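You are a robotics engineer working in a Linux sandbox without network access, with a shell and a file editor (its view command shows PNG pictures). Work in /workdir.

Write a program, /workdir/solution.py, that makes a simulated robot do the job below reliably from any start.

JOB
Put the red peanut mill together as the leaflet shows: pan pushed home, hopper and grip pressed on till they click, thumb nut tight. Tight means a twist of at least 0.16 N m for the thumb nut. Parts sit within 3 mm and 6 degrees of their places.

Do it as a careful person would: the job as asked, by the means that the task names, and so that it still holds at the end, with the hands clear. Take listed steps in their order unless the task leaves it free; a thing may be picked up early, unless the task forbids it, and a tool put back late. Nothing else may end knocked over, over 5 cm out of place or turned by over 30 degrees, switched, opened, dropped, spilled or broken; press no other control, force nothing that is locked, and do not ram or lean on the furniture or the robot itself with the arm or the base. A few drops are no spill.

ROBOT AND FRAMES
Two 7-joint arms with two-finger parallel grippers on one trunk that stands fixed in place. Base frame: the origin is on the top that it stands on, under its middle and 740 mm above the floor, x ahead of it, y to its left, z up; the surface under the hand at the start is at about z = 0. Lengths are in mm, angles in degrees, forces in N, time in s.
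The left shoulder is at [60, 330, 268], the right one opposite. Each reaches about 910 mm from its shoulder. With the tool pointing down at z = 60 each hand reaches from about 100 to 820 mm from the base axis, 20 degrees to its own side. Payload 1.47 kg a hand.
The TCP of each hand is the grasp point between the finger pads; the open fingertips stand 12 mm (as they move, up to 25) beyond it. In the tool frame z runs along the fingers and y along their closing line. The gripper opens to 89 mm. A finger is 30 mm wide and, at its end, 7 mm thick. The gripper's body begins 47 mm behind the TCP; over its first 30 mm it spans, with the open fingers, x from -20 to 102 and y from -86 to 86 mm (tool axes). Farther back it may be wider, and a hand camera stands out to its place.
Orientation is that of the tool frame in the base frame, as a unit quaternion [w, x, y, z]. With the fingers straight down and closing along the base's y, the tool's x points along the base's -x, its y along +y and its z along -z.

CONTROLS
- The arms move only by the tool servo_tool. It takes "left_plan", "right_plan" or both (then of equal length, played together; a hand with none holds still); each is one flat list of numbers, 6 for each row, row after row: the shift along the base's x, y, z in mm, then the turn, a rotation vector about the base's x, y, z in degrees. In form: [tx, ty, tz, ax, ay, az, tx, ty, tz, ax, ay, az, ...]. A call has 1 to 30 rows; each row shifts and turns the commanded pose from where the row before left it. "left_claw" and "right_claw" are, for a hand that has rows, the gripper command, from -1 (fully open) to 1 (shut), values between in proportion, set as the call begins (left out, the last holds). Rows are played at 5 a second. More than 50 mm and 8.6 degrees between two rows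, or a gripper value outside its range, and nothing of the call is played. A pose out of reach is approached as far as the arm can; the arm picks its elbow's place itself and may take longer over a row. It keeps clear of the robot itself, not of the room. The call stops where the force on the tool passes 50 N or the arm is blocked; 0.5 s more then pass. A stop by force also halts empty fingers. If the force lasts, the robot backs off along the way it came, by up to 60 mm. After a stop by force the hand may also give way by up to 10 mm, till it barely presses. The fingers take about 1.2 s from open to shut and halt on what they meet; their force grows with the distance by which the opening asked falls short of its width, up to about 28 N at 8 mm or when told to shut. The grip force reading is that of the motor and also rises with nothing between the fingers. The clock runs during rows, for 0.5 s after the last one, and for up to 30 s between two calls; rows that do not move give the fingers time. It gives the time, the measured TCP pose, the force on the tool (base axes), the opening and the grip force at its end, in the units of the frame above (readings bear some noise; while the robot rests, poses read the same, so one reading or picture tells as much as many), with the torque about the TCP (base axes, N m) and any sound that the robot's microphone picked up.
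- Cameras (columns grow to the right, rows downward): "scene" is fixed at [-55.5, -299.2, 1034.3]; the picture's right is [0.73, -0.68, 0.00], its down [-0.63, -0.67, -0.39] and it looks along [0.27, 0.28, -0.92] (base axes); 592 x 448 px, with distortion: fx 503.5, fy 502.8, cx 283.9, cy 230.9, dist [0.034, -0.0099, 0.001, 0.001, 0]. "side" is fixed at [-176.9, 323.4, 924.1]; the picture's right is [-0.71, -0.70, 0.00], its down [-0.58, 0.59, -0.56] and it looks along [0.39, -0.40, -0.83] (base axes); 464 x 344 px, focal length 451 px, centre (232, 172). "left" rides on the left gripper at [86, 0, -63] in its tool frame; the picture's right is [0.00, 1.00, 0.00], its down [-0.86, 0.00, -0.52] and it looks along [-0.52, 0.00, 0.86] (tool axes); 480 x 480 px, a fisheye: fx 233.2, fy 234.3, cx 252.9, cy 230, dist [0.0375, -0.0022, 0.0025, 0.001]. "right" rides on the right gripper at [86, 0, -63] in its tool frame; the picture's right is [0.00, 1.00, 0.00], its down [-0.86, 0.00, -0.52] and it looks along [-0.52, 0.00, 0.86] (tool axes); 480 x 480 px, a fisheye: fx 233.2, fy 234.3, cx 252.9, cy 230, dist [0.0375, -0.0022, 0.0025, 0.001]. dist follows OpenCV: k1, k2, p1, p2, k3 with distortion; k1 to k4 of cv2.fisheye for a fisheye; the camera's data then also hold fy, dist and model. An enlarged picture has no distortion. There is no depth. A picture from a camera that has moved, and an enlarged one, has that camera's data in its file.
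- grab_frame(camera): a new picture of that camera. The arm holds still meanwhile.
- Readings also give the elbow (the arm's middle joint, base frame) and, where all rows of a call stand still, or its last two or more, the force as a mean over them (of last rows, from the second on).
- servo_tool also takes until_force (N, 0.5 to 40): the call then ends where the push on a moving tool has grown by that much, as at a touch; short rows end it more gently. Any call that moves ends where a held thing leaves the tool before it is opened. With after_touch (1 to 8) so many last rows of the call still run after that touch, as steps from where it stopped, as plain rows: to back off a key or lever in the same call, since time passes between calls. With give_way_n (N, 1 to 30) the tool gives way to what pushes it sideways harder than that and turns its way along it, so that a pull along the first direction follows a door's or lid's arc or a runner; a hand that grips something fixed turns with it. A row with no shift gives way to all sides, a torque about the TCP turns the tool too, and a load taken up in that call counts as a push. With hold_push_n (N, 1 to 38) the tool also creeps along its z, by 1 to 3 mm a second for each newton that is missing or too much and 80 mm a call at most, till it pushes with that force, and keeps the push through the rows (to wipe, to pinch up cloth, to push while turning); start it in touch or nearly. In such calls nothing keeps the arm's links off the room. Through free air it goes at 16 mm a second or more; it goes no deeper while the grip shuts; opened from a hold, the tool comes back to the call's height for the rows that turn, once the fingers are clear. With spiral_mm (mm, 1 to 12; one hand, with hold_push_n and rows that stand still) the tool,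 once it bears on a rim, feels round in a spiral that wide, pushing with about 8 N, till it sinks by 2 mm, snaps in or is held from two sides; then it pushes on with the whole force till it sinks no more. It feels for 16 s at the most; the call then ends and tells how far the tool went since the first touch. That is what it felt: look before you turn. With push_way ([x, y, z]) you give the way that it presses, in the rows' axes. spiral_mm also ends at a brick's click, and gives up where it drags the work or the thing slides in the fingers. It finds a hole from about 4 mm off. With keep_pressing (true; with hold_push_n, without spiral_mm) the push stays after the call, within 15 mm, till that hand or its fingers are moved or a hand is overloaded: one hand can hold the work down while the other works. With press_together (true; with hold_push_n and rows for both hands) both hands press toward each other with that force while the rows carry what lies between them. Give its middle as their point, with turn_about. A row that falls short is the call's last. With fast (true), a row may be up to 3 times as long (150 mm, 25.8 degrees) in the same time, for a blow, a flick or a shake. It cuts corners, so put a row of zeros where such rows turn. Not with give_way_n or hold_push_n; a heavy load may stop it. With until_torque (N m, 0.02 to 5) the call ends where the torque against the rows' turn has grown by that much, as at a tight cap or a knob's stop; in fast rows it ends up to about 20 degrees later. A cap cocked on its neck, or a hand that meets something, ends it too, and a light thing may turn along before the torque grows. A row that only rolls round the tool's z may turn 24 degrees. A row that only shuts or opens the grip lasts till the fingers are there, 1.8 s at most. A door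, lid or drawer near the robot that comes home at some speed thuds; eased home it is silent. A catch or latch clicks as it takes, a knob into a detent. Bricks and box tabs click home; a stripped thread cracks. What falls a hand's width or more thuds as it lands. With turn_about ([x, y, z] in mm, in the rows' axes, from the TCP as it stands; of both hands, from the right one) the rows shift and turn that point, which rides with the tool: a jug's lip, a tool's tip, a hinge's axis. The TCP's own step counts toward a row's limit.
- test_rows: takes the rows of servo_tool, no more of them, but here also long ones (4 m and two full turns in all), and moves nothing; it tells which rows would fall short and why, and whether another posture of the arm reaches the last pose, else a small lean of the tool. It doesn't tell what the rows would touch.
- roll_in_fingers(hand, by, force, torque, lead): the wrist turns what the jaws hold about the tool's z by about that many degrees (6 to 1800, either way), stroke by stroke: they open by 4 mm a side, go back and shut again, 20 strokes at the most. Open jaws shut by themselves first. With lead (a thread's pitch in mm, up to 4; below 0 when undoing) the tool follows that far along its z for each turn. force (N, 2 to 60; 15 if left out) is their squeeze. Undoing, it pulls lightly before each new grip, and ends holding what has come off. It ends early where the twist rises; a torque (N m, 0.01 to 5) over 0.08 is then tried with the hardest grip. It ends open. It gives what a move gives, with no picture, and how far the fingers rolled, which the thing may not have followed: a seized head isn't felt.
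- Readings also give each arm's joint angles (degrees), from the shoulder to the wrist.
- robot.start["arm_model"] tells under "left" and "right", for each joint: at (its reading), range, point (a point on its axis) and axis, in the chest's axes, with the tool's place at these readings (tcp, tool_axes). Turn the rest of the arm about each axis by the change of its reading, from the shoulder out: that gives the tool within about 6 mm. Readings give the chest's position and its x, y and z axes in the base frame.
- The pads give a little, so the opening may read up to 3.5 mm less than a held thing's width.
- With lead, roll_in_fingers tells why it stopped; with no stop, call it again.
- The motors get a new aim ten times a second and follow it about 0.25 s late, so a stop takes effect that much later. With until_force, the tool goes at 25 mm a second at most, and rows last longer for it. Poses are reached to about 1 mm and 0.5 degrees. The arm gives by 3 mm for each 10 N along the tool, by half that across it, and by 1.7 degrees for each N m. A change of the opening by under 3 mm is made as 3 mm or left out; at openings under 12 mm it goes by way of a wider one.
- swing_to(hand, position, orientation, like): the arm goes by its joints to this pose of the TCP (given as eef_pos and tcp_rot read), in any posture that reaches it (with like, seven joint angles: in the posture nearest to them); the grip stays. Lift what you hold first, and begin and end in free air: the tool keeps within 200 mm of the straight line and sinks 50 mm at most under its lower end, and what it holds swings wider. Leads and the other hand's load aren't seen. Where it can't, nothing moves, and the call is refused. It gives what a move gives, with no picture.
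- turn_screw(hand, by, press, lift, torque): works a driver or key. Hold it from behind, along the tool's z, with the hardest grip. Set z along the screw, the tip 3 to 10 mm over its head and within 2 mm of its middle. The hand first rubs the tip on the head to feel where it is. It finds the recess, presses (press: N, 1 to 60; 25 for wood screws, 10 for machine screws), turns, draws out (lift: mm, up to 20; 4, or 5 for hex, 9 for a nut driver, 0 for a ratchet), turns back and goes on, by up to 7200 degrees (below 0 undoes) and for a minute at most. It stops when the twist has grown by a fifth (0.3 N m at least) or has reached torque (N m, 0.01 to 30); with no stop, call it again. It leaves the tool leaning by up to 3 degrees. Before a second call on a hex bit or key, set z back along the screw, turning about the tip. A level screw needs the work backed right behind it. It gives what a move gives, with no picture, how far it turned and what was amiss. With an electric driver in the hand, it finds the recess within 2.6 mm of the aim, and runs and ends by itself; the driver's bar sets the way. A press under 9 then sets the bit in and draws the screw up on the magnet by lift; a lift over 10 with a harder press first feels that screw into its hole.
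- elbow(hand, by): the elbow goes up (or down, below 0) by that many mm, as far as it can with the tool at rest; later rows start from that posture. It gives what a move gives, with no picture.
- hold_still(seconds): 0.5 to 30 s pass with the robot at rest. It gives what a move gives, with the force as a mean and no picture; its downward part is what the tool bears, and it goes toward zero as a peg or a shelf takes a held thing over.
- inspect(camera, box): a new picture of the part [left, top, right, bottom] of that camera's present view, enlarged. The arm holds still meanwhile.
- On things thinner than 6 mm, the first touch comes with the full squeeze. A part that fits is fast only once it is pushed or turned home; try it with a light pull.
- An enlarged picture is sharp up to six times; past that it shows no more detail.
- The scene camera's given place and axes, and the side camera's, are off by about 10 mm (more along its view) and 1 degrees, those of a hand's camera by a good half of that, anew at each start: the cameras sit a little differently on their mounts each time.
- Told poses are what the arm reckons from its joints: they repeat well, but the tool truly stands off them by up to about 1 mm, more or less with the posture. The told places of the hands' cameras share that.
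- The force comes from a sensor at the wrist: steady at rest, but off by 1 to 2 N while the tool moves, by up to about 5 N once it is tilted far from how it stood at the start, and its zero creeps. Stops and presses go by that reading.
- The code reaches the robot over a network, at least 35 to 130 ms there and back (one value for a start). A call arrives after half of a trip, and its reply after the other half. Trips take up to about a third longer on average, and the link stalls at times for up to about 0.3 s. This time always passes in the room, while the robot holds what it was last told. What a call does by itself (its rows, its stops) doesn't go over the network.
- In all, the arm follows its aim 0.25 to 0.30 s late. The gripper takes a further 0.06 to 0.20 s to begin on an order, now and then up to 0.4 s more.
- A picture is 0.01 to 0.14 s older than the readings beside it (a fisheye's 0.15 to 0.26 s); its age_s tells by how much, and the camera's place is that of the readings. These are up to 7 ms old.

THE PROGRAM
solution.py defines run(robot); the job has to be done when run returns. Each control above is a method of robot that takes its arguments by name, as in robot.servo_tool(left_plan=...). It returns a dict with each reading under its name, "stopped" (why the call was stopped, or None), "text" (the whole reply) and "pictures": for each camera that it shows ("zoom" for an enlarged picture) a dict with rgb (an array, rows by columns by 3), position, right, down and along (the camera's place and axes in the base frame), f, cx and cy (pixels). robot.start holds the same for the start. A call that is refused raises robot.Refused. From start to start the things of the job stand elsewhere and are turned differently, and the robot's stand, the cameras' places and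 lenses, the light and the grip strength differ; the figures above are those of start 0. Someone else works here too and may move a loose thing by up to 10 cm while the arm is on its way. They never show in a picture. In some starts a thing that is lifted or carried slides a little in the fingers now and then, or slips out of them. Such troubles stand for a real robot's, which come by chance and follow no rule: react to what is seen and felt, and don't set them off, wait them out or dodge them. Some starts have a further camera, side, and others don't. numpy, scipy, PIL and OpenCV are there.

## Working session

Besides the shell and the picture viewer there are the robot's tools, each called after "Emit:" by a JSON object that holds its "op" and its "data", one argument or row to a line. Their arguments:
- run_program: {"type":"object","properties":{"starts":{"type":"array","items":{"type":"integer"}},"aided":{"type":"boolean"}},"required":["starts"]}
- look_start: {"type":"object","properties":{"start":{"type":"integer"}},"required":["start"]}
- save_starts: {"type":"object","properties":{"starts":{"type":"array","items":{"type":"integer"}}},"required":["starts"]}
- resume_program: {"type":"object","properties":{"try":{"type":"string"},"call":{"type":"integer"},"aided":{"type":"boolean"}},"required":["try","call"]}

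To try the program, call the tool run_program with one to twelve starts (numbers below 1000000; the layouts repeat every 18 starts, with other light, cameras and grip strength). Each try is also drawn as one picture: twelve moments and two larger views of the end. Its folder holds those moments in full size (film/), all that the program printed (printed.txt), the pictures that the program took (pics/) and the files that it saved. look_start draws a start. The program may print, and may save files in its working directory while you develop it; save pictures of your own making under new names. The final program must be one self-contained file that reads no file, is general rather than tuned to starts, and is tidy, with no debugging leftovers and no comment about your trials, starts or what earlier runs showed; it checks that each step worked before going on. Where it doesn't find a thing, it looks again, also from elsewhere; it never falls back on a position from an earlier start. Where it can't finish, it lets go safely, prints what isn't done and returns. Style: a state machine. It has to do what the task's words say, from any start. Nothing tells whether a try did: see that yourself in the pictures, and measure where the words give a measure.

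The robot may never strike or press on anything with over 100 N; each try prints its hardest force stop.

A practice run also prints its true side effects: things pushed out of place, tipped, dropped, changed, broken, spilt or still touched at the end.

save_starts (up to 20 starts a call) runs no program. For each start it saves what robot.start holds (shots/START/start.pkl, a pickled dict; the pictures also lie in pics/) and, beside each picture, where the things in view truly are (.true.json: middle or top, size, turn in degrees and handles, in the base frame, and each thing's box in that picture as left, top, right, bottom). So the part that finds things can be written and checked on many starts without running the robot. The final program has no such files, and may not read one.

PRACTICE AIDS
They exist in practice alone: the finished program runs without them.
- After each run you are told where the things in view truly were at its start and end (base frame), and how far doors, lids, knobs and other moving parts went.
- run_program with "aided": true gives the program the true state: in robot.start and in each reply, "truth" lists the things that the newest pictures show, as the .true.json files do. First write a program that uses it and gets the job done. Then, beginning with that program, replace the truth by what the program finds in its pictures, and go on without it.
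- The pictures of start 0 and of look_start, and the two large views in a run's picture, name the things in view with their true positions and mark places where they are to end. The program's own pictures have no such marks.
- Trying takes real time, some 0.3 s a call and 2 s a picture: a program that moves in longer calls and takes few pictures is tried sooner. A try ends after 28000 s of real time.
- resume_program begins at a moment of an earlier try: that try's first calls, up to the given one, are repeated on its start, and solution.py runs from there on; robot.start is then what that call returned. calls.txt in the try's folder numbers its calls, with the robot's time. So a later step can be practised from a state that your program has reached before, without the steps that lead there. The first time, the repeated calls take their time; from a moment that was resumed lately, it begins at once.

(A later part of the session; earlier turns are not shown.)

```bash
cd /workdir && cat src/b2_models.py src/b3_vision.py src/g1_world.py
```

```text
# ---------------------------------------------------------------- the mill, its parts and its surroundings
# A part's origin is on its underside, on its axis. The mill's front is its -y.

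BOARD_TOP = 8.0
ROD_TOP = 164.5
CRANK_THROW = 75.0


def mill_body():
    plate = np.vstack([arc(14, a, a + 90, c) for a, c in
                       ((0, (48, 41)), (90, (-48, 41)), (180, (-48, -81)), (270, (48, -81)))])
    wall = np.array([(27.3, 36), (27.3, -33), (30.3, -40), (39, -40), (39, 43)])
    outlets = [arc(4.5, centre=c, count=20) for c in arc(14.5, count=4)]
    socket = np.vstack([arc(33, 10.1, 169.9, count=20), arc(26.1, 167.2, 12.8, count=20)])
    return Body([Prism([plate], 0, 10), Prism([np.vstack([wall, wall[::-1] * (-1, 1)])], 10, 54),
                 Prism([rectangle(-39, 39, -40, 43)] + outlets, 54, 62),
                 Prism([socket], 62, 74), Prism([-socket], 62, 74),
                 Lathe([(0, 62), (3, 62), (3, ROD_TOP - 1), (2, ROD_TOP), (0, ROD_TOP)])], 2.5)


def pan_body():
    outer = [(-26, 0), (26, 0), (26, 72), (23, 75), (-23, 75), (-26, 72)]
    return Body([Prism([outer, rectangle(-23.1, 23.1, 3, 71)], 4, 36), Prism([outer], 0, 4),
                 block(-7, 7, -30, 0, 9, 35)], 2.0)


def auger_body():
    return Body([Lathe([(3.3, 0), (16.2, 0), (17.2, 1), (17.2, 4), (9.4, 24), (9.4, 81.3), (3.3, 81.3)]),
                 Lathe([(3.3, 81), (6.6, 81), (6.6, 91), (3.3, 91)], edges=False),
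                 Lathe([(4, 28), (15.3, 28), (15.3, 55), (4, 55)], edges=False)])


def crank_body():
    outline = np.vstack([arc(14.5, 28.9, 331.1, count=30), arc(11, -140.5, 140.5, (CRANK_THROW, 0), count=28)])
    return Body([Prism([outline, rectangle(-6.8, 6.8, -6.8, 6.8)], 0, 10),
                 Lathe([(0, 10), (4, 10), (4, 24.8), (2.8, 26), (0, 26)], (CRANK_THROW, 0))])


RING = Body([Lathe([(18, 0), (24.5, 0), (25.5, 1), (25.5, 22.8), (24.3, 24), (21.4, 24)])])
LUGS = Body([block(25.3, 33.6, -5, 5, 0, 11.2), block(-33.6, -25.3, -5, 5, 0, 11.2)], 1.0)

BODIES = {
    "mill": mill_body(),
    "pan": pan_body(),
    "burr": Body(RING.shapes + [block(24, 33.6, -5, 5, 0, 11.2), block(-33.6, -24, -5, 5, 0, 11.2)]),
    "auger": auger_body(),
    "hopper": Body([Lathe([(25.9, 0), (29.5, 0), (29.5, 56), (25.9, 56)])], 2.0),
    "cover": Body([Lathe([(10, 0), (24.4, 0), (25.4, 1), (25.4, 7), (29.5, 7), (29.5, 16.5), (28, 18), (10, 18)])]),
    "crank": crank_body(),
    "nut": Body([Lathe([(3.3, 0), (9, 0), (9, 4), (13.4, 4), (13.4, 15), (3.3, 15)])], 1.0),
    "grip": Body([Lathe([(0, 17), (4.3, 17), (4.3, 0), (12, 0), (12, 18), (14.5, 24), (14.5, 30.5), (13.6, 33.2),
                         (12, 35.2), (9.6, 36.6), (6, 38), (0, 38)])], 1.0),
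    "board": Body([block(-310, 310, -140, 140, 0, BOARD_TOP)], 12.0),
    "fittings": Body([block(125, 135, 30, 80, BOARD_TOP, 16), block(175, 185, 30, 80, BOARD_TOP, 16),
                      Lathe([(0, BOARD_TOP), (2.8, BOARD_TOP), (2.8, 24), (0, 24)], (215, -70))]),
    "leaflet": Body([Prism([[(0, 0), (193, 0), (150, 263), (146, 265)]], -210, 210)], 12.0),
}

# The square at the auger's top, which takes the crank.
SQUARE = Body([block(-6.5, 6.5, -6.5, 6.5, 81.3, 89.8), block(-5.3, 5.3, -5.3, 5.3, 89, 91)], 0.6)

# The table, the robot's stand and the feet of its arms with the room that it leaves round them, in the base frame.
TABLE = Body([block(-90, 900, -900, 900, -40, 0, False)])
STAND = Body([Lathe([(0, 0), (52, 0), (52, 50), (36, 76), (24, 100), (0, 100)]), block(-115, 80, -27, 27, 100, 121),
              Lathe([(0, 120), (20, 120), (24, 300), (45, 700), (0, 700)], (-14, 0))], 4.0)
FOOT = Body([Lathe([(0, 0), (66, 0), (66, 320), (0, 320)])], 4.0)
FEET = np.array([(60, 330, 0), (60, -330, 0)], float)

# Where each part belongs, in the mill's frame.
SEATS = {"mill": shift(), "pan": shift(0, -39, 10), "burr": shift(z=62), "auger": shift(z=62), "hopper": shift(z=74),
         "cover": shift(z=123), "crank": shift(z=143.3), "nut": shift(z=154), "grip": shift(CRANK_THROW, 0, 154)}


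# ---------------------------------------------------------------- the gripper, in the tool's frame

FULL_OPENING = 88.8
FINGER = Body([block(-15.5, 15.5, 0.3, 7.5, -38, 0.3, False), block(-12, 12, 6, 13, -50, -7, False),
               block(-15, 15, 3, 45, -85, -38, False)])
PALM = Body([block(-26, 33, -56, 56, -150, -44, False)])


def fingertip(opening):
    """How far the fingertips stand beyond the TCP."""
    return float(np.sqrt(54.7 ** 2 - (opening / 2 - 9.4) ** 2) - 30)


def gripper_screens(tool, opening):
    finger = shift(0, opening / 2, fingertip(opening))
    return [(FINGER, tool @ finger), (FINGER, tool @ turn(EZ, 180) @ finger), (PALM, tool)]


# ---------------------------------------------------------------- pictures and pose fitting

# How well a model's edges match a picture where the thing isn't; more than that is evidence.
CHANCE = 0.25


class View:
    """A picture with its camera's pose, and what of the robot stands in front of the lens."""

    def __init__(self, picture, camera, screens=()):
        self.rgb, self.camera, self.screens = picture["rgb"], camera, list(screens)
        self.focal = np.array([picture["f"], picture.get("fy", picture["f"])])
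        self.middle = np.array([picture["cx"], picture["cy"]])
        self.fisheye = picture["dist"] if picture.get("model") == "fisheye" else None
        self.cache = {}

    @property
    def eye(self):
        return self.camera[:3, 3]

    def project(self, points):
        p = (np.atleast_2d(points) - self.eye) @ self.camera[:3, :3]
        if self.fisheye is None:
            return p[:, :2] / np.maximum(p[:, 2:], 1) * self.focal + self.middle
        r = np.hypot(p[:, 0], p[:, 1]) + 1e-9
        t = np.arctan2(r, p[:, 2])
        bent = t * np.polyval([*self.fisheye[::-1], 1], t * t)
        return p[:, :2] * (bent / r)[:, None] * self.focal + self.middle

    def covers(self, uv, border=3):
        inside = np.all((uv > border) & (uv < np.array(self.rgb.shape[1::-1]) - 1 - border), 1)
        if self.fisheye is not None:
            inside &= np.linalg.norm((uv - self.middle) / self.focal, axis=1) < 1.08
        return inside

    def scale(self, point):
        """Pixels for each mm at a point."""
        return self.focal[0] / np.linalg.norm(point - self.eye)

    def tones(self):
        return np.log(self.rgb.astype(np.float32) + 30)

    def slopes(self, blur):
        """The picture's gradients and their noise."""
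        if blur not in self.cache:
            smooth = cv2.GaussianBlur(self.tones(), (0, 0), blur)
            gx, gy = (cv2.Sobel(smooth, cv2.CV_32F, *d, scale=blur / 8) for d in ((1, 0), (0, 1)))
            noise = np.median(np.sqrt(np.sum(gx[::3, ::3] ** 2 + gy[::3, ::3] ** 2, 2)))
            self.cache[blur] = gx, gy, float(np.clip(noise, 0.003, 0.012))
        return self.cache[blur]

    def profiles(self, uv, normals, offsets, blur):
        """How clear an edge crosses each normal at each offset, from 0 to 1."""
        gx, gy, noise = self.slopes(blur)
        at = (uv[:, None] + offsets[:, None] * normals[:, None]).astype(np.float32)
        gx, gy = (cv2.remap(g, at, None, cv2.INTER_LINEAR) for g in (gx, gy))
        nx, ny = normals.T[:, :, None, None]
        across, along = np.sum((gx * nx + gy * ny) ** 2, 2), np.sum((gx * ny - gy * nx) ** 2, 2)
        strength = np.sqrt(np.maximum(0, across - 4 * along - noise ** 2))
        return np.sqrt(across), strength / (strength + 4 * noise)


def visible_edges(pieces, T, view, others=(), most=900):
    """Edge points and directions, in the base frame, of pieces (body, pose) that move with T."""
    placed = [(body, T @ at) for body, at in pieces]
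    found = []
    for body, at in placed:
        rows = body.edges(apply(inv(at), view.eye))
        points, ways = apply(at, rows[:, :3]), rows[:, 3:] @ at[:3, :3].T
        keep = np.flatnonzero(view.covers(view.project(points)) &
                              (np.abs(np.sum(unit(points - view.eye) * ways, 1)) < 0.97))
        keep = keep[np.linspace(0, len(keep) - 1, min(most, len(keep))).astype(int)]
        for cover, where in placed + list(others) + view.screens:
            back = inv(where)
            keep = keep[~cover.hides(apply(back, points[keep]), apply(back, view.eye))]
        found.append(np.c_[points, ways][keep])
    return np.vstack(found)


class Trace:
    """The edges that one view shows near a model's edges, and how the model's edges move with its pose."""

    def __init__(self, view, rows, pivot, reach):
        points = rows[:, :3]
        self.scale = view.scale(points.mean(0))
        self.uv = view.project(points)
        flow = np.stack([view.project(points + 0.1 * e) - self.uv for e in np.eye(3)], 2) * 10
        self.normals = unit(np.einsum("nij,nj->ni", flow, rows[:, 3:]))[:, ::-1] * (1, -1)
        push = np.einsum("ni,nij->nj", self.normals, flow)
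        self.jacobian = np.c_[push, np.cross(points - pivot, push)]
        span = max(4.0, reach * self.scale)
        self.step = 2.0 if span > 45 else 1.0
        self.offsets = np.arange(-np.ceil(span / self.step), np.ceil(span / self.step) + 1) * self.step
        height, clear = view.profiles(self.uv, self.normals, self.offsets, 1.8 if span > 45 else 1.1)
        before, here, after = height[:, :-2], height[:, 1:-1], height[:, 2:]
        peak = (here > before) & (here >= after)
        self.peaks = np.pad(clear[:, 1:-1] * peak, ((0, 0), (1, 1)))
        exact = self.offsets[1:-1] + self.step * (after - before) / (2 * np.maximum(2 * here - before - after, 1e-9))
        best = np.argsort(-self.peaks[:, 1:-1], 1)[:, :7]
        self.places = np.take_along_axis(exact * peak, best, 1)
        self.weights = np.take_along_axis(self.peaks[:, 1:-1], best, 1)

    def merits(self, moves, width):
        """For many small moves of the model, how near its edges come to those of the picture."""
        near = np.exp(-0.5 * ((self.offsets[:, None, None] - self.places) / max(width * self.scale, 1)) ** 2)
        table = (near * self.weights).max(2)
        table[[0, -1]] = 0
        index = np.clip(np.rint((moves @ self.jacobian.T - self.offsets[0]) / self.step), 0, len(table) - 1)
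        return table[index.astype(int), np.arange(table.shape[1])].mean(1)

    def pull(self, move, width):
        """The weight and the miss in pixels of each edge point."""
        miss = self.places - (self.jacobian @ move)[:, None]
        width = max(width * self.scale, 0.7)
        near = self.weights * np.exp(-0.5 * (miss / width) ** 2)
        total = near.sum(1) + 1e-9
        return total / (total + 0.15) / (width ** 2 + 1), np.sum(near * miss, 1) / total

    def support(self, move):
        """How well the picture bears out all the edges, and those of the direction that it bears out least."""
        miss = self.places - (self.jacobian @ move)[:, None]
        borne = (self.weights * np.exp(-0.5 * (miss / max(0.4 * self.scale, 0.9)) ** 2)).max(1)
        shares = (self.normals @ arc(1, 0, 157.5, count=8).T) ** 4 + 1e-9
        return borne.mean(), np.min(borne @ shares / shares.sum(0))


class Fit:
    """The pose at which a model's edges match those of some views."""

    def __init__(self, pieces, guess, views, spread, others=(), pivot=None, play=0.5, frame=np.eye(4)):
        """spread: how far the guess may be off, in mm along and degrees about the axes of the frame."""
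        self.pose, self.scores, self.information = guess, [0.0], np.zeros((6, 6))
        self.score = self.weakest = self.points = self.evidence = 0
        centre = pieces[0][0].centre if pivot is None else pivot
        sigma = np.r_[spread[:3], np.radians(spread[3:])] + 1e-4
        wide = min(30.0, 2 * (sigma[:3].max() + 0.6 * pieces[0][0].radius * sigma[3:].max()))
        scatter = np.kron(np.eye(2), frame[:3, :3]) * sigma
        prior = np.linalg.inv(scatter @ scatter.T)
        stages = (max(wide, 4.0), 250), (max(wide / 3, 3.0), 400), (2.5, 700), (1.5, 900)
        for stage, (reach, most) in enumerate(stages):
            self.pivot = apply(self.pose, centre)
            seen = [(view, visible_edges(pieces, self.pose, view, others, most)) for view in views]
            traces = [Trace(view, rows, self.pivot, reach) for view, rows in seen if len(rows) > 12]
            if not traces:
                return
            off = np.r_[self.pivot - apply(guess, centre), np.radians(rotvec(self.pose @ inv(guess)))]
            if stage < 2:
                move = self.explore(traces, off, prior, scatter / (1 + 1.5 * stage), reach)
                moves = self.settle(traces, move, off, prior, play, (reach / 12, reach / 20))
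            else:
                moves = self.settle(traces, np.zeros(6), off, prior, play, (reach / 3.5, reach / 5, reach / 8))
            self.pose = pose(self.pivot) @ twist(moves[0]) @ pose(-self.pivot) @ self.pose
        supports = np.array([trace.support(move) for trace, move in zip(traces, moves[1:])])
        counts = [len(trace.uv) for trace in traces]
        self.scores, self.points = supports[:, 0], sum(counts)
        self.score, self.weakest = np.average(supports, 0, np.minimum(counts, 100))
        self.evidence = (self.scores - CHANCE) @ counts / len(views)

    def beats(self, rival, margin):
        """Whether this fit has more evidence than another, by a margin for each edge point."""
        return self.evidence > rival.evidence + margin * rival.points / len(rival.scores)

    @staticmethod
    def explore(traces, off, prior, scatter, reach):
        """A random search that narrows down on the best moves."""
        random = np.random.default_rng(0)
        best = np.zeros((1, 6))
        for count, narrow, width in ((1500, 1.0, 1 / 7), (700, 0.35, 1 / 11), (500, 0.15, 1 / 18)):
            moves = np.vstack([best, best[np.arange(count) % len(best)] +
                               random.normal(size=(count, 6)) @ scatter.T * narrow])
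            merit = np.mean([trace.merits(moves, reach * width) for trace in traces], 0)
            best = moves[np.argsort(0.002 * np.sum((moves + off) @ prior * (moves + off), 1) - merit)[:20]]
        return best[0]

    def settle(self, traces, move, off, prior, play, widths):
        """Weighted least squares; each camera may stand off its told place by about the play."""
        size = 6 + 3 * len(traces)
        x = np.r_[move, np.zeros(size - 6)]
        prior = block_diag(prior, np.eye(size - 6) / (play if len(traces) > 1 else 1e-3) ** 2)
        maps = [np.c_[np.eye(6), np.eye(6, 3) @ np.eye(3, size - 6, 3 * i)] for i in range(len(traces))]
        for width in np.repeat(widths, 4):
            H, g = np.zeros((size, size)), np.zeros(size)
            for trace, M in zip(traces, maps):
                weight, miss = trace.pull(M @ x, width)
                J = trace.jacobian @ M
                H, g = H + 0.4 * J.T @ (J * weight[:, None]), g + 0.4 * J.T @ (weight * miss)
            x = x + np.linalg.solve(H + prior, g - prior @ (x + np.r_[off, np.zeros(size - 6)]))
        self.information = H[:6, :6]
        return [x[:6]] + [M @ x for M in maps]


def shows_through(body, place, views, things):
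    """Whether the views show edges of other things that the body would hide if it were there."""
    back, supports = inv(place), []
    moves = [np.r_[offset, 0, 0, 0] for offset in itertools.product((-1, 0, 1), repeat=3)]
    for view in views:
        rows = visible_edges(things, np.eye(4), view)
        rows = rows[body.hides(apply(back, rows[:, :3]), apply(back, view.eye), 1.5)]
        if len(rows) > 40:
            trace = Trace(view, rows, place[:3, 3], 3)
            supports.append(max(trace.support(move)[0] for move in moves))
    return sum(supports) > (CHANCE + 0.03) * len(supports)


def solve_mount(sightings, mount, mill):
    """A camera's true pose on its hand and the mill's pose, from the mill's fits in views from several sides.

    A sighting is the tool's pose and the fit that was made with the camera on the given mount.
    """
    def unpack(x):
        return mount @ twist(x[:6]), pose(x[6:9]) @ mill @ turn(EZ, np.degrees(x[9]))

    def misses(x):
        truly, place = unpack(x)
        found = [x[:3] / 6, x[3:6] / 0.012, [(place[2, 3] - BOARD_TOP) / 0.4]]
        for tool, fit in sightings:
            drift = tool @ mount @ inv(truly) @ inv(tool) @ place @ inv(fit.pose)
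            miss = np.r_[apply(drift, fit.pivot) - fit.pivot, np.radians(rotvec(drift))]
            doubt = np.linalg.inv(fit.information + 1e-6 * np.eye(6)) * 9 + np.diag([0.5] * 3 + [0.002] * 3) ** 2
            found.append(np.linalg.solve(np.linalg.cholesky(doubt), miss))
        return np.concatenate(found)

    result = least_squares(misses, np.zeros(10), loss="soft_l1", x_scale=[1, 1, 1, .005, .005, .005, 1, 1, 1, .005])
    return *unpack(result.x), float(np.sqrt(np.mean(result.fun ** 2)))



# ---------------------------------------------------------------- what is known of the bench

UPRIGHT = np.eye(4)
FIXTURES = [(TABLE, UPRIGHT), (STAND, UPRIGHT), *((FOOT, pose(foot)) for foot in FEET),
            (Body([block(-600, 900, 690, 1200, 0, 1200, False)]), UPRIGHT)]
BACK_WALL = Body([block(193, 400, -1200, 1200, 0, 1200, False), block(-35, 400, -1200, 1200, 600, 1200, False)])
CLUTTER = Body([block(-90, 900, 570, 1200, 0, 130, False), block(-90, 900, -1200, -570, 0, 130, False)])
UNSEEN = [(BACK_WALL, shift(450)),
          (Body([Prism([[(440, 0), (900, 0), (900, 270), (586, 270)]], -900, 900, False)]), turn(EX, 90))]
PARTS_TOP = 105.0
PARTS_LAYER = Body([block(60, 900, -900, 900, 0, PARTS_TOP, False)])
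FLOOR = (TABLE, BODIES["board"], BODIES["fittings"])


class World:
    def __init__(self):
        self.mill = self.board = self.leaflet = None
        self.mill_in_doubt = True
        self.loose = {}
        self.seats = {"mill": np.eye(4)}
        self.square = 0.0

    def assembly(self, without=None):
        """The mill and what is on it, in the mill's frame."""
        return [(BODIES[name], seat) for name, seat in self.seats.items() if name != without]

    def stack(self):
        """The mill and those parts on it that have no play."""
        return [(BODIES[name], seat) for name, seat in self.seats.items() if name not in ("pan", "crank", "grip")]

    def mounted(self, without=None):
        return [(body, self.mill @ seat) for body, seat in self.assembly(without)]

    def seat(self, name):
        """Where a part goes now: the crank follows the auger's square and the grip the crank's pin."""
        if name == "crank":
            return SEATS[name] @ turn(EZ, self.square)
        if name == "grip":
            return self.seats.get("crank", SEATS["crank"]) @ inv(SEATS["crank"]) @ SEATS[name]
        return SEATS[name]

    def turn_crank(self, place):
        """Notes the crank's pose in the mill's frame; the grip goes along."""
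        before, self.seats["crank"] = self.seat("grip"), place
        if "grip" in self.seats:
            self.seats["grip"] = self.seat("grip") @ inv(before) @ self.seats["grip"]

    def spot_mill(self, views):
        """Notes where the mill stands if one of some overviews shows it; tells whether one does."""
        body, fits = BODIES["mill"], []
        for view in filter(shows_red, views):
            for _, guess in Chart([view], [BOARD_TOP]).search(body, UPRIGHT, range(0, 360, 5), 2):
                if view.covers(view.project(apply(guess, body.centre)), 40)[0]:
                    fits += [Fit(self.stack(), guess @ turn(EZ, spin), [view], (5, 5, 8, 0.8, 0.8, 3))
                             for spin in (0, 90, 180, 270)]
        fit = max(fits, key=lambda fit: fit.score, default=None)
        if fit is None or fit.score < 0.3:
            return False
        self.mill, self.mill_in_doubt = level(fit.pose, BOARD_TOP), False
        return True

    def furniture(self):
        if self.board is None or self.leaflet is None:
            return FIXTURES + UNSEEN
        return FIXTURES + [(BODIES["board"], self.board), (BODIES["fittings"], self.board),
                           (CLUTTER, shift(y=self.board[1, 3])), (BODIES["leaflet"], self.leaflet),
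                           (BACK_WALL, self.leaflet @ turn(EX, -90))]

    def strewn(self, without=None):
        return [(BODIES[name], at) for name, at in self.loose.items() if name != without]

    def things(self, without=None):
        """Everything that is known to stand on the bench."""
        return self.furniture() + self.strewn(without) + self.mounted(without)

    def hazards(self):
        """What a swinging arm keeps clear of: it stays above any place where a part might lie."""
        if self.mill_in_doubt:
            return self.furniture() + [(PARTS_LAYER, UPRIGHT), (PARTS_LAYER, shift(z=80))]
        return self.things() + [(PARTS_LAYER, UPRIGHT)]
```

```bash
cd /workdir && ls tools && cat tools/mk.sh && cat tools/harness.py 2>/dev/null | head -150; cat /tmp/m3.py 2>/dev/null | head -40
```

```text
ba.py
base.py
dev.py
exp.py
exp2.py
exp3.py
exp_self.py
h_lookup.py
harness.py
harness0.py
mk.sh
mont.py
ortho.py
sheet.py
show.py
t1.py
t2.py
t3.py
t4.py
t5.py
t_chain.py
t_find.py
t_find2.py
t_plan.py
tri.py
#!/bin/bash
# usage: mk.sh [try call] ; STOP=part
cd /workdir; cat src/*.py tools/harness.py > solution.py
[ -n "$1" ] && sed -i "s/^RESUME=None.*/RESUME=('$1',$2)/" solution.py
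[ -n "$STOP" ] && sed -i "s/^STOP_AFTER=None/STOP_AFTER='$STOP'/" solution.py
[ -n "$DROPS" ] && sed -i "s/^DROPS={}/DROPS=$DROPS/" solution.py
[ -n "$FAULTS" ] && sed -i "s/^FAULTS=set()/FAULTS=$FAULTS/" solution.py
python3 -c "import ast;ast.parse(open('solution.py').read())" && echo built

# ======== dev harness ========
import pickle,time,sys,os,glob
RESUME=None   # (try, call)
STOP_AFTER=None
np.set_printoptions(precision=1,suppress=True,linewidth=200)
_T0=time.time(); LOG=[]
def log(*a): LOG.append(' '.join(map(str,a))); open('log.txt','a').write(LOG[-1]+'\n')
_TRUTH={}; _TN={'peanut mill':'mill','catch pan':'pan','ring burr':'burr','auger':'auger','hopper cover':'cover','crank':'crank','hopper':'hopper','thumb nut':'nut','crank grip':'grip'}
class Dev:
    def __init__(s,robot): s.r=robot; s.Refused=robot.Refused; s.start=robot.start; s.n=0; s.t=0
    def __getattr__(s,name):
        def f(**k):
            try: r=getattr(s.r,name)(**k)
            except s.Refused as e: log('   REFUSED',name,str(e)[:30],k.get('hand'),np.round(k.get('like',0)).astype(int).tolist(),'from',[np.round(_DEV[0].rig.joints(h)).astype(int).tolist() for h in HANDS]); raise
            s.n+=1; s.t=r.get('time',s.t)
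            tr=r.get('truth')
            for t in (tr.get('things',[]) if isinstance(tr,dict) else tr or []):
                if t['name'] in _TN: _TRUTH[_TN[t['name']]]=(t['centre'],'tilt',t['tilt'],'yaw',t['yaw'],'at',s.n)
            extra=[l for l in r['text'].split('\n') if not l.startswith(('left','right','chest','time','truth','head pan','stops so far'))]
            extra+=[l[6:] for l in r['text'].split('\n') if 'out of reach' in l or 'fall short' in l]; extra=[e for e in extra if 'every row is in reach' not in e]
            h=k.get('hand') or ('left' if 'left_plan' in k else 'right')
            if name=='servo_tool' and (extra or k.get(h+'_claw')==1):
                log('   >',s.n,h[0],[e.replace('the force on the tool changed by as much as was asked','touch').split(';')[0][:110] for e in extra] or '','p',r[h+'_eef_pos'],'F',r[h+'_force'],'w',r[h+'_width'])
            elif extra and name not in('grab_frame','inspect'): log('   >',s.n,name,[e[:110] for e in extra])
            if name=='swing_to':
                d=np.abs(np.array(r[k['hand']+'_joint angles'])-k['like']).max()
                if d>12: log('   POSTURE OFF',s.n,np.round(k['like']),r[k['hand']+'_joint angles'])
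            return r
        return f
_NAMES={id(b):n for n,b in BODIES.items()}; _NAMES[id(SQUARE)]='square'
_DEV=[None]; _CNT=Counter()
def overlay(tag,fit):
    pieces,views,others,guess=fit.args; ims=[]
    for v in views:
        s=420/v.rgb.shape[1]; im=cv2.resize((255*(v.rgb[:,:,::-1]/255.)**0.8).astype(np.uint8),None,fx=s,fy=s,interpolation=cv2.INTER_AREA)
        sets=[(pieces,fit.pose,others,(0,255,0))]
        if _DEV[0].world.mill is not None and tag not in('examine','confirm'): sets.append((_DEV[0].world.assembly(_DEV[0].part),_DEV[0].world.mill,[(pieces[0][0],fit.pose)],(255,255,0)))
        for p,T,o,col in sets:
            rows=visible_edges(p,T,v,o,350)
            if len(rows):
                for a,b in (v.project(rows[:,:3])+.5)*s-.5: cv2.circle(im,(int(a*16),int(b*16)),10,col,-1,cv2.LINE_AA,4)
        ims.append(cv2.resize(im,(420,420)))
    n=f"{_DEV[0].rig.robot.n:04d}_{_NAMES[id(pieces[0][0])]}_{tag}"
    if ims: cv2.imwrite(n+'.jpg',np.hstack(ims))
    pickle.dump(dict(views=[(cv2.imencode('.png',v.rgb)[1],v.camera,v.focal,v.middle,[a for b,a in v.screens]) for v in views],pose=fit.pose,guess=guess,others=[(_NAMES[id(b)],a) for b,a in others if id(b) in _NAMES]),open(n+'.pkl','wb'))
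_FITS=[]
_init=Fit.__init__
def _fit(self,pieces,guess,views,spread,others=(),*a,**k):
    _init(self,pieces,guess,views,spread,others,*a,**k); self.args=(pieces,views,list(others),guess); _FITS.append(self); del _FITS[:-40]
Fit.__init__=_fit
def _d(a,b,frame=None):
    R=np.eye(3) if frame is None else frame[:3,:3].T
    return f"{R@(a[:3,3]-b[:3,3])} {R@rotvec(a@inv(b))}"
def wrapm(cls,name,after):
    f=getattr(cls,name)
    def g(self,*a,**k):
        _FITS.clear(); r=None
        try: r=f(self,*a,**k); return r
        finally: after(self,r,*a,**k)
    g.__name__=name; setattr(cls,name,g)
def _best(body):
    fs=[f for f in _FITS if f.args[0][0][0] is body and f.args[1]]
    return max([f for f in fs if f.args[1][0] is fs[-1].args[1][0]],key=lambda f:f.evidence) if fs else None
def _anchors(): return ' '.join(f"[{f.score:.2f}/{f.points} {(apply(f.pose@inv(f.args[3]),f.pivot)-f.pivot)}]" for f in _FITS if f.args[0][0][0] is BODIES['mill'])
def _report(tag,body,self):
    f=_best(body)
    if f: log(f"   {tag} {self.rig.robot.n} {_NAMES[id(body)]} {np.round(f.scores,2).tolist()} w{f.weakest:.2f} n{f.points}",_d(f.pose,self.seat() if tag=='verify' else f.args[3],self.world.mill) if tag!='examine' else f"{apply(f.pose,body.centre)} tilt {angle(f.pose[:3,2],EZ):.0f} yaw {heading(f.pose[:3,0]):.0f}",_anchors()); overlay(tag,f)
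wrapm(Scout,'examine',lambda s,r,n,*g:(_report('examine',BODIES[n],s),_TRUTH and log('      ->',r,'truth',_TRUTH.get(n))))
wrapm(Worker,'confirm',lambda s,r,h,n,p:_report('confirm',BODIES[n],s))
wrapm(Worker,'measure',lambda s,r,*a:_report('measure',BODIES[s.part],s))
wrapm(Job,'fit_in_mill',lambda s,r,*a:_report('verify',BODIES[s.part],s))
wrapm(Job,'gauge',lambda s,r:(_report('gauge',SQUARE,s),log('   square',round(s.world.square,1))))
def _begun(s,o,*a,**k):
    if o:
        d=o.detail
        if isinstance(d,Grasp):
            G=d.pose; z=G[:3,2]; yaw=heading(np.cross(G[:3,1],EZ)); d=f"w{d.width:.0f} yaw {yaw:.0f} lean {np.degrees(np.arctan2(z@turn(EZ,yaw)[:3,0],-z[2])):.0f} at {G[:3,3]}"
        elif isinstance(d,np.ndarray): d=f"to {(inv(s.world.mill)@d[2])[:3,3]} tilt {angle(d[2][:3,2],EZ):.0f}"
        log(f"   begin {o.hand} cost {o.cost:.1f} {d} q {o.posture.round().astype(int).tolist()}")
wrapm(Worker,'begin',_begun)
_ease=Worker.ease
def _e(self,hand,goals,way,limit):
    start=goals[-1] if limit<3.5 or limit==8 else goals[min(1,len(goals)-1)]
    rig=self.rig; mv=rig.move; rec=[]; f0=rig.force(hand); R=self.world.mill[:3,:3].T
    m0=np.array(rig.now[hand+'_wrist_torque'])
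    def move(*a,**k):
        r=mv(*a,**k)
        d=rig.tool(hand)[:3,3]-start[:3,3]; F=rig.force(hand)-f0
        rec.append(f"{d@way:.1f}:{np.linalg.norm(np.cross(d,way)):.1f}"+(f"/F{-F@way:.0f},{np.linalg.norm(np.cross(F,way)):.0f}" if np.linalg.norm(F)>1.5 else '')); return r
    rig.move=move
    try: return _ease(self,hand,goals,way,limit)
    finally: del rig.move; log('   ease',rig.robot.n,' '.join(rec))
Worker.ease=_e
_sd=Worker.slide_down
def _s(self,hand,zero):
    rig=self.rig; mv=rig.move; rec=[]; R=self.world.mill[:3,:3].T
    if 'tilt' in FAULTS:
        a=np.random.default_rng().uniform(0,6.28); ax=np.array([np.cos(a),np.sin(a),0]); log('  ## TILT',R@ax*2.5)
        for _ in range(1): mv(hand,turn(ax,2.5,self.held(hand)[:3,3]+4*EZ)@rig.tool(hand))
    def move(*a,**k):
        r=mv(*a,**k); H=inv(self.seat())@self.held(hand); F=R@(rig.wrench(hand)-zero)[0]; t=np.array([-H[1,2],H[0,2]])*57.3
        rec.append(f"{H[2,3]:.0f}"+(f"/F{F[2]:.0f},{np.hypot(*F[:2]):.0f}({t[0]:.1f},{t[1]:.1f})" if np.linalg.norm(F)>1.5 or r else '')+'!'*r); return r
    rig.move=move
    try: return _sd(self,hand,zero)
    finally: del rig.move; log('   slide',rig.robot.n,' '.join(rec))
Worker.slide_down=_s
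_sm=solve_mount
def solve_mount(s,*a):
    r=_sm(s,*a); log('   mount',len(s),[round(float(f.score),2) for _,f in s],'miss',round(r[2],2)); return r
def _anch(s,r,views,point,name,place):
    fs=[f for f in _FITS if f.args[0][0][0] is BODIES['crank']]
    if fs and name!='crank': f=fs[-1]; log(f"   crank {np.round(f.scores,2).tolist()} n{f.points}",_d(f.pose,s.world.mill@SEATS['crank'],s.world.mill))
_an=Worker.anchor
def _a2(s,*a):
    try: return _an(s,*a)
    finally: _anch(s,None,*a)
Worker.anchor=_a2
wrapm(Job,'follow_mill',lambda s,r:log('   mill',s.world.mill[:3,3],round(heading(s.world.mill[:3,0]),1),[round(float(f.score),2) for f in _FITS[-3:]]))
DROPS={}
def _slip(job,phase):
    q=DROPS.get(job.part); hand=job.hand
    if not q or not job.load[hand] or q[0]!=phase and not(q[0] in('tumble','throw') and phase=='lift'): return False
    kind=q.pop(0); rig=job.rig; rng=np.random.default_rng(rig.robot.n)
    if kind=='tumble':
        T=rig.tool(hand); a=max((-1,1),key=lambda s:-(T@turn(EY,50*s))[2,2]+rng.normal()*.3)*rng.uniform(30,65)
        rig.move(hand,T@turn(EY,a))
    if kind=='throw':
        T=rig.tool(hand); rig.move(hand,shift(z=rng.uniform(50,90))@T); d=unit((job.world.mill[:3,3]-T[:3,3])*(1,1,0))
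        rig.step(hand,d*60,speed=150,**{hand+'_claw':1-2*min(88,job.load[hand].width+10)/FULL_OPENING})
    log('  ## DROP',kind,job.part,apply(job.held(hand),BODIES[job.part].centre),'tilt',round(angle(job.held(hand)[:3,2],EZ)))
    rig.jaws(hand,job.load[hand].width+10); rig.call('hold_still',seconds=1); rig.jaws(hand,0); return True
def _wrapdrop():
    pick,swing,measure,line_up=Job.pick,Rig.swing,Worker.measure,Job.line_up
    def p(self):
        r=pick(self)
        if _slip(self,'lift'): self.check_hold(self.hand)
        return r
    def sw(self,hand,q):
        r=swing(self,hand,q); job=_DEV[0]
        if job.load[hand] and _slip(job,'swing'): raise Trouble('dropped')
        return r
    def m(self,*a):
        if a[-1]: _slip(self,'entry')
        return measure(self,*a)
    def l(self,*a):
        _slip(self,'gate'); return line_up(self,*a)
    p.__name__='pick'; Job.pick,Rig.swing,Job.measure,Job.line_up=p,sw,m,l
_wrapdrop()
def _over(n): return (DROPS.get(n) or [0])[0]=='over'
exec(open('/workdir/tools/dev.py').read())
LUGS=Body([block(25.3,33.6,-5,5,0,11.2),block(-33.6,-25.3,-5,5,0,11.2)],1.0)
RING=Body(BODIES['burr'].shapes[:1])
def load(f):
    d=pickle.load(open(f,'rb')); vs=[]
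    for png,cam,fo,mid,scr in d['views']:
        v=View({'rgb':cv2.imdecode(png,1),'f':fo[0],'fy':fo[1],'cx':mid[0],'cy':mid[1]},cam,list(zip([FINGER,FINGER,PALM]*2,scr))); vs.append(v)
    return d,vs,[(BODIES[n],a) for n,a in d['others'] if n in BODIES]
def scan(f):
    d,vs,oth=load(f); P=d['pose']; out=[]
    for spin in range(-90,90,10):
        fit=Fit([(LUGS,I4)],P@turn(EZ,spin),vs,(0.2,0.2,0.2,0.2,0.2,4),oth+[(RING,P)],frame=P,play=0.3)
        out.append((fit.evidence,wrap(heading((inv(P)@fit.pose)[:3,0]),180),fit.score,fit.points))
    out.sort(reverse=True); b=out[0]; r=next(o for o in out if abs(wrap(o[1]-b[1],180))>6)
    z=max([o for o in out if abs(o[1])<5],default=(0,0,0,0))
    return f"best {b[1]:6.1f} ev {b[0]:5.1f} s{b[2]:.2f} n{b[3]} | next {r[1]:6.1f} ev {r[0]:5.1f} | at0 {z[0]:5.1f}"
if __name__=='__main__':
    for pat in sys.argv[1:]:
        for f in sorted(glob.glob(pat)):
            t=time.time(); print(f[5:],scan(f),round(time.time()-t,1))
```

```bash
cd /workdir && grep -n "grip" runs/047_start88/log.txt | head -80; cat runs/047_start88/printed.txt | tail -20
```

```text
11:   examine 107 grip [0.66, 0.47] w0.47 n384 [ 403.6 -316.1   14.3] tilt 84 yaw -30 
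170:571 grip pick (sim 1060, real 1384)
172:   confirm 575 grip [0.54] w0.40 n200 [-0.1  0.3  0. ] [-0.  -0.   0.2] 
173:   confirm 578 grip [0.47] w0.41 n182 [ 0.2 -0.2 -0. ] [-0.2 -0.1 -0. ] 
175:582 grip carry (sim 1084, real 1411)
178:   measure 592 grip [0.43, 0.41] w0.36 n357 [ 0.9 -0.4  0. ] [-0.3 -2.4 -0.1] [0.59/482 [1.  0.4 0.4]] [0.51/1021 [ 1. -0.  0.]]
179:592 grip insert (sim 1098, real 1432)
181:   measure 596 grip [0.41, 0.31] w0.29 n344 [ 1.2 -1.7 -1.3] [-1.9 -2.6 -0.3] [0.60/449 [ 0.4 -0.1  0.7]] [0.53/939 [ 0.1 -0.4  0.4]]
183:   measure 600 grip [0.46, 0.27] w0.31 n347 [-10.3   1.7  -7.8] [ 4.5 22.7 -0.5] [0.59/448 [ 0.1 -0.2  0.8]] [0.53/935 [-0.1 -0.4  0.4]]
185:   measure 604 grip [0.39, 0.36] w0.31 n301 [-2.1  0.4  3.5] [0.9 7.6 0.9] [0.57/490 [ 0.2 -0.4  0.8]] [0.53/929 [ 0.1 -0.4  0.6]]
188:   measure 611 grip [0.42, 0.36] w0.31 n301 [-1.7  1.3  2.3] [1.8 6.  0.6] [0.55/495 [ 0.3 -0.4  0.7]] [0.53/925 [ 0.  -0.4  0.5]]
190:   measure 615 grip [0.43, 0.38] w0.33 n300 [ 5.3 -1.   1. ] [-1.9 -7.1 -0.1] [0.57/464 [ 0.1 -0.3  1. ]] [0.53/928 [-0.  -0.3  0.5]]
192:   measure 619 grip [0.44, 0.36] w0.33 n308 [-0.7  1.3  2.3] [ 2.7  4.  -0.1] [0.58/424 [ 0.2 -0.1  1.1]] [0.54/932 [ 0.1 -0.3  0.5]]
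195:   measure 627 grip [0.42, 0.35] w0.32 n347 [ 1.3 -0.2  0.2] [-0.1 -2.8 -0.3] [0.57/395 [ 0.3 -0.4  1.1]] [0.54/925 [-0.  -0.4  0.6]]
197:   measure 631 grip [0.44, 0.38] w0.33 n297 [-0.6  1.1  2.5] [ 3.1  3.8 -0.4] [0.58/420 [ 0.2 -0.2  1. ]] [0.53/927 [-0.1 -0.3  0.6]]
200:   measure 639 grip [0.44, 0.37] w0.32 n296 [-0.9  1.1  2.6] [ 2.8  4.4 -0.2] [0.57/441 [ 0.3 -1.   1. ]] [0.54/932 [ 0.  -0.6  0.6]]
202:   measure 643 grip [0.46, 0.39] w0.35 n293 [-2.1  1.   2.9] [2.7 6.9 0.4] [0.59/451 [ 0.2 -0.4  0.8]] [0.53/922 [-0.1 -0.3  0.4]]
203:  PRINT grip, insert: it has shifted in the fingers
205:643 grip recover (sim 1154, real 1533)
206:645 grip carry (sim 1159, real 1538)
209:   measure 651 grip [0.37, 0.32] w0.31 n358 [ 4.6 -1.8  1.2] [-4.  -7.7 -0.4] [0.54/296 [0.4 0.1 0.9]] [0.51/1057 [-0.3 -0.5  0. ]]
210:651 grip insert (sim 1162, real 1546)
212:   measure 655 grip [0.49, 0.27] w0.33 n352 [-0.3 -0.3 -0.1] [-0.6  0.4  0. ] [0.55/286 [0.8 0.1 1.1]] [0.53/1021 [-0.1 -0.6  0.2]]
215:   measure 663 grip [0.48, 0.27] w0.33 n353 [ 0.1 -0.1  0. ] [-0.2 -0.2  0. ] [0.57/263 [ 0.5 -0.3  1.1]] [0.52/1024 [-0.4 -0.8  0.3]]
218:   measure 672 grip [0.45, 0.25] w0.30 n355 [-0.2  0.5  0.3] [1.4 0.6 0. ] [0.56/268 [ 0.5 -0.3  1.1]] [0.51/1018 [-0.5 -0.8  0.4]]
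220:   measure 676 grip [0.45, 0.28] w0.32 n357 [ 5.5 -5.8  1.4] [-11.6 -11.2  -0.6] [0.55/251 [ 0.5 -0.1  1.2]] [0.52/1026 [-0.4 -0.6  0.4]]
223:   measure 683 grip [0.49, 0.26] w0.34 n354 [-0.2  0.  -0.3] [0.  0.4 0. ] [0.58/246 [ 0.3 -0.1  1.2]] [0.52/1011 [-0.4 -0.3  0.4]]
226:   measure 690 grip [0.47, 0.25] w0.31 n352 [-0. -0.  0.] [-0.9  0.1  0.1] [0.56/255 [0.5 0.3 1.2]] [0.52/1018 [-0.2 -0.2  0.3]]
229:   measure 698 grip [0.48, 0.27] w0.33 n353 [ 5.3 -5.7  1.8] [ -9.8 -10.5  -1.2] [0.60/241 [ 0.4 -0.3  1.1]] [0.52/1004 [-0.3 -0.8  0.4]]
231:  PRINT grip, insert: it wouldn't go in
233:702 grip recover (sim 1218, real 1635)
234:704 grip carry (sim 1221, real 1638)
237:   measure 710 grip [0.44, 0.31] w0.30 n332 [ 0.1 -1.7  1.3] [-1.8 -0.5 -0.2] [0.51/396 [ 0.3 -0.8  0.6]] [0.53/970 [-0.1 -0.7  0.3]]
238:710 grip insert (sim 1225, real 1647)
240:   measure 714 grip [0.45, 0.32] w0.29 n321 [-3.1 -1.6 -2.5] [-3.7  6.8  0.8] [0.51/348 [ 0.5 -0.4  0.6]] [0.54/920 [-0.  -0.2  0.3]]
242:   measure 718 grip [0.46, 0.34] w0.33 n333 [-2.8 -1.3 -2.8] [-3.4  6.5  0.9] [0.54/394 [ 0.4 -0.   0.7]] [0.54/911 [-0.2 -0.1  0.5]]
244:   measure 722 grip [0.48, 0.3] w0.31 n328 [-2.4  0.8 -2.6] [0.9 4.9 1.1] [0.53/468 [ 0.4 -0.7  0.7]] [0.52/919 [-0.2 -0.5  0.7]]
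247:   measure 729 grip [0.43, 0.29] w0.29 n329 [-0.3 -1.1  0.1] [-2.7  0.9  0.6] [0.53/484 [ 0.4 -0.4  0.6]] [0.52/919 [-0.3 -0.2  0.7]]
249:   measure 733 grip [0.42, 0.28] w0.26 n317 [ 0.3 -0.3  0.1] [-0.2 -0.4 -0.1] [0.52/474 [ 0.4 -0.3  0.5]] [0.52/932 [-0.2 -0.2  0.6]]
252:   measure 740 grip [0.42, 0.28] w0.28 n325 [-0.2 -0.6 -0.2] [-1.2  0.7  0.3] [0.52/481 [ 0.8 -0.5  0.5]] [0.53/940 [-0.2 -0.2  0.5]]
255:   measure 747 grip [0.41, 0.25] w0.27 n321 [-0.3 -0.4 -0. ] [-1.   0.6  0.3] [0.52/471 [ 0.5 -0.3  0.3]] [0.53/945 [-0.4 -0.2  0.6]]
258:   measure 755 grip [0.4, 0.28] w0.26 n329 [-0.1 -0.7  0.1] [-1.3 -0.   0.2] [0.52/460 [ 0.4 -0.3  0.3]] [0.53/951 [-0.3 -0.3  0.5]]
261:768 grip verify (sim 1288, real 1755)
263:   verify 771 grip [0.04, 0.08] w0.03 n330 [ 0.6  8.3 -1.2] [ 2.3 -2.   5.4] [0.45/598 [ 0.3 -0.3  0.5]] [0.50/1030 [-0.2  0.   0.6]]
265:   verify 779 grip [0.13, 0.13] w0.06 n410 [3.7 8.3 7.2] [0.2 1.3 5.7] [0.59/992 [-0.7 -0.7  0.7]] [0.59/993 [ 0.5 -0.3  0.7]]
282:812 grip seek (sim 1366, real 1841)
283:   examine 825 grip [0.65, 0.51] w0.52 n428 [ 122.2 -151.9   14.3] tilt 83 yaw -18 
284:825 grip pick (sim 1384, real 1857)
286:   confirm 830 grip [0.63] w0.57 n200 [-0.7 -0.2  0.1] [ 0.  -0.  -0.1] 
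287:   confirm 833 grip [0.52] w0.51 n183 [ 0.2 -0.2 -0. ] [ 0.1 -0.4  0.1] 
289:837 grip carry (sim 1409, real 1881)
294:   measure 848 grip [0.43, 0.49] w0.39 n334 [ 0.6 -0.7 -0. ] [-0.6 -0.9 -0.1] [0.51/415 [0.5 0.7 0.4]] [0.51/927 [-0.4  0.5  0. ]]
295:848 grip insert (sim 1424, real 1903)
297:   measure 852 grip [0.45, 0.47] w0.39 n331 [ 0.2 -0.1  0.1] [ 0.3 -0.1 -0.1] [0.53/375 [0.5 0.1 0.1]] [0.52/852 [-0.6 -0.4  0.2]]
299:866 grip verify (sim 1445, real 1935)
301:   verify 869 grip [0.46, 0.39] w0.40 n351 [ 0.3 -0.3  1.6] [-0.  -0.9  0. ] [0.55/612 [ 0.4 -0.5  1.1]] [0.55/944 [-0.4 -0.6  0.5]]
302:869 grip press (sim 1446, real 1940)
307:889 grip verify (sim 1476, real 1977)
308:   verify 891 grip [0.45] w0.44 n203 [ 0.3 -0.3  0.6] [-1.2 -0.2  0.1] [0.52/1025 [ 0.7 -0.9  1.6]]
315:end 903 sim 1504.0 real 2006 {'burr': 1, 'auger': 1, 'crank': 1, 'grip': 2} mill [315.6   8.9   8. ] -174.6
burr, pick: the burr isn't in the right hand
auger, set_down: the left arm's swing was cut short: stopped (left hand): the held thing left the tool; the commanded pose is now the measured one
crank, pick: the crank isn't in the right hand
grip, insert: it has shifted in the fingers
grip, insert: it wouldn't go in
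The mill is assembled.
```

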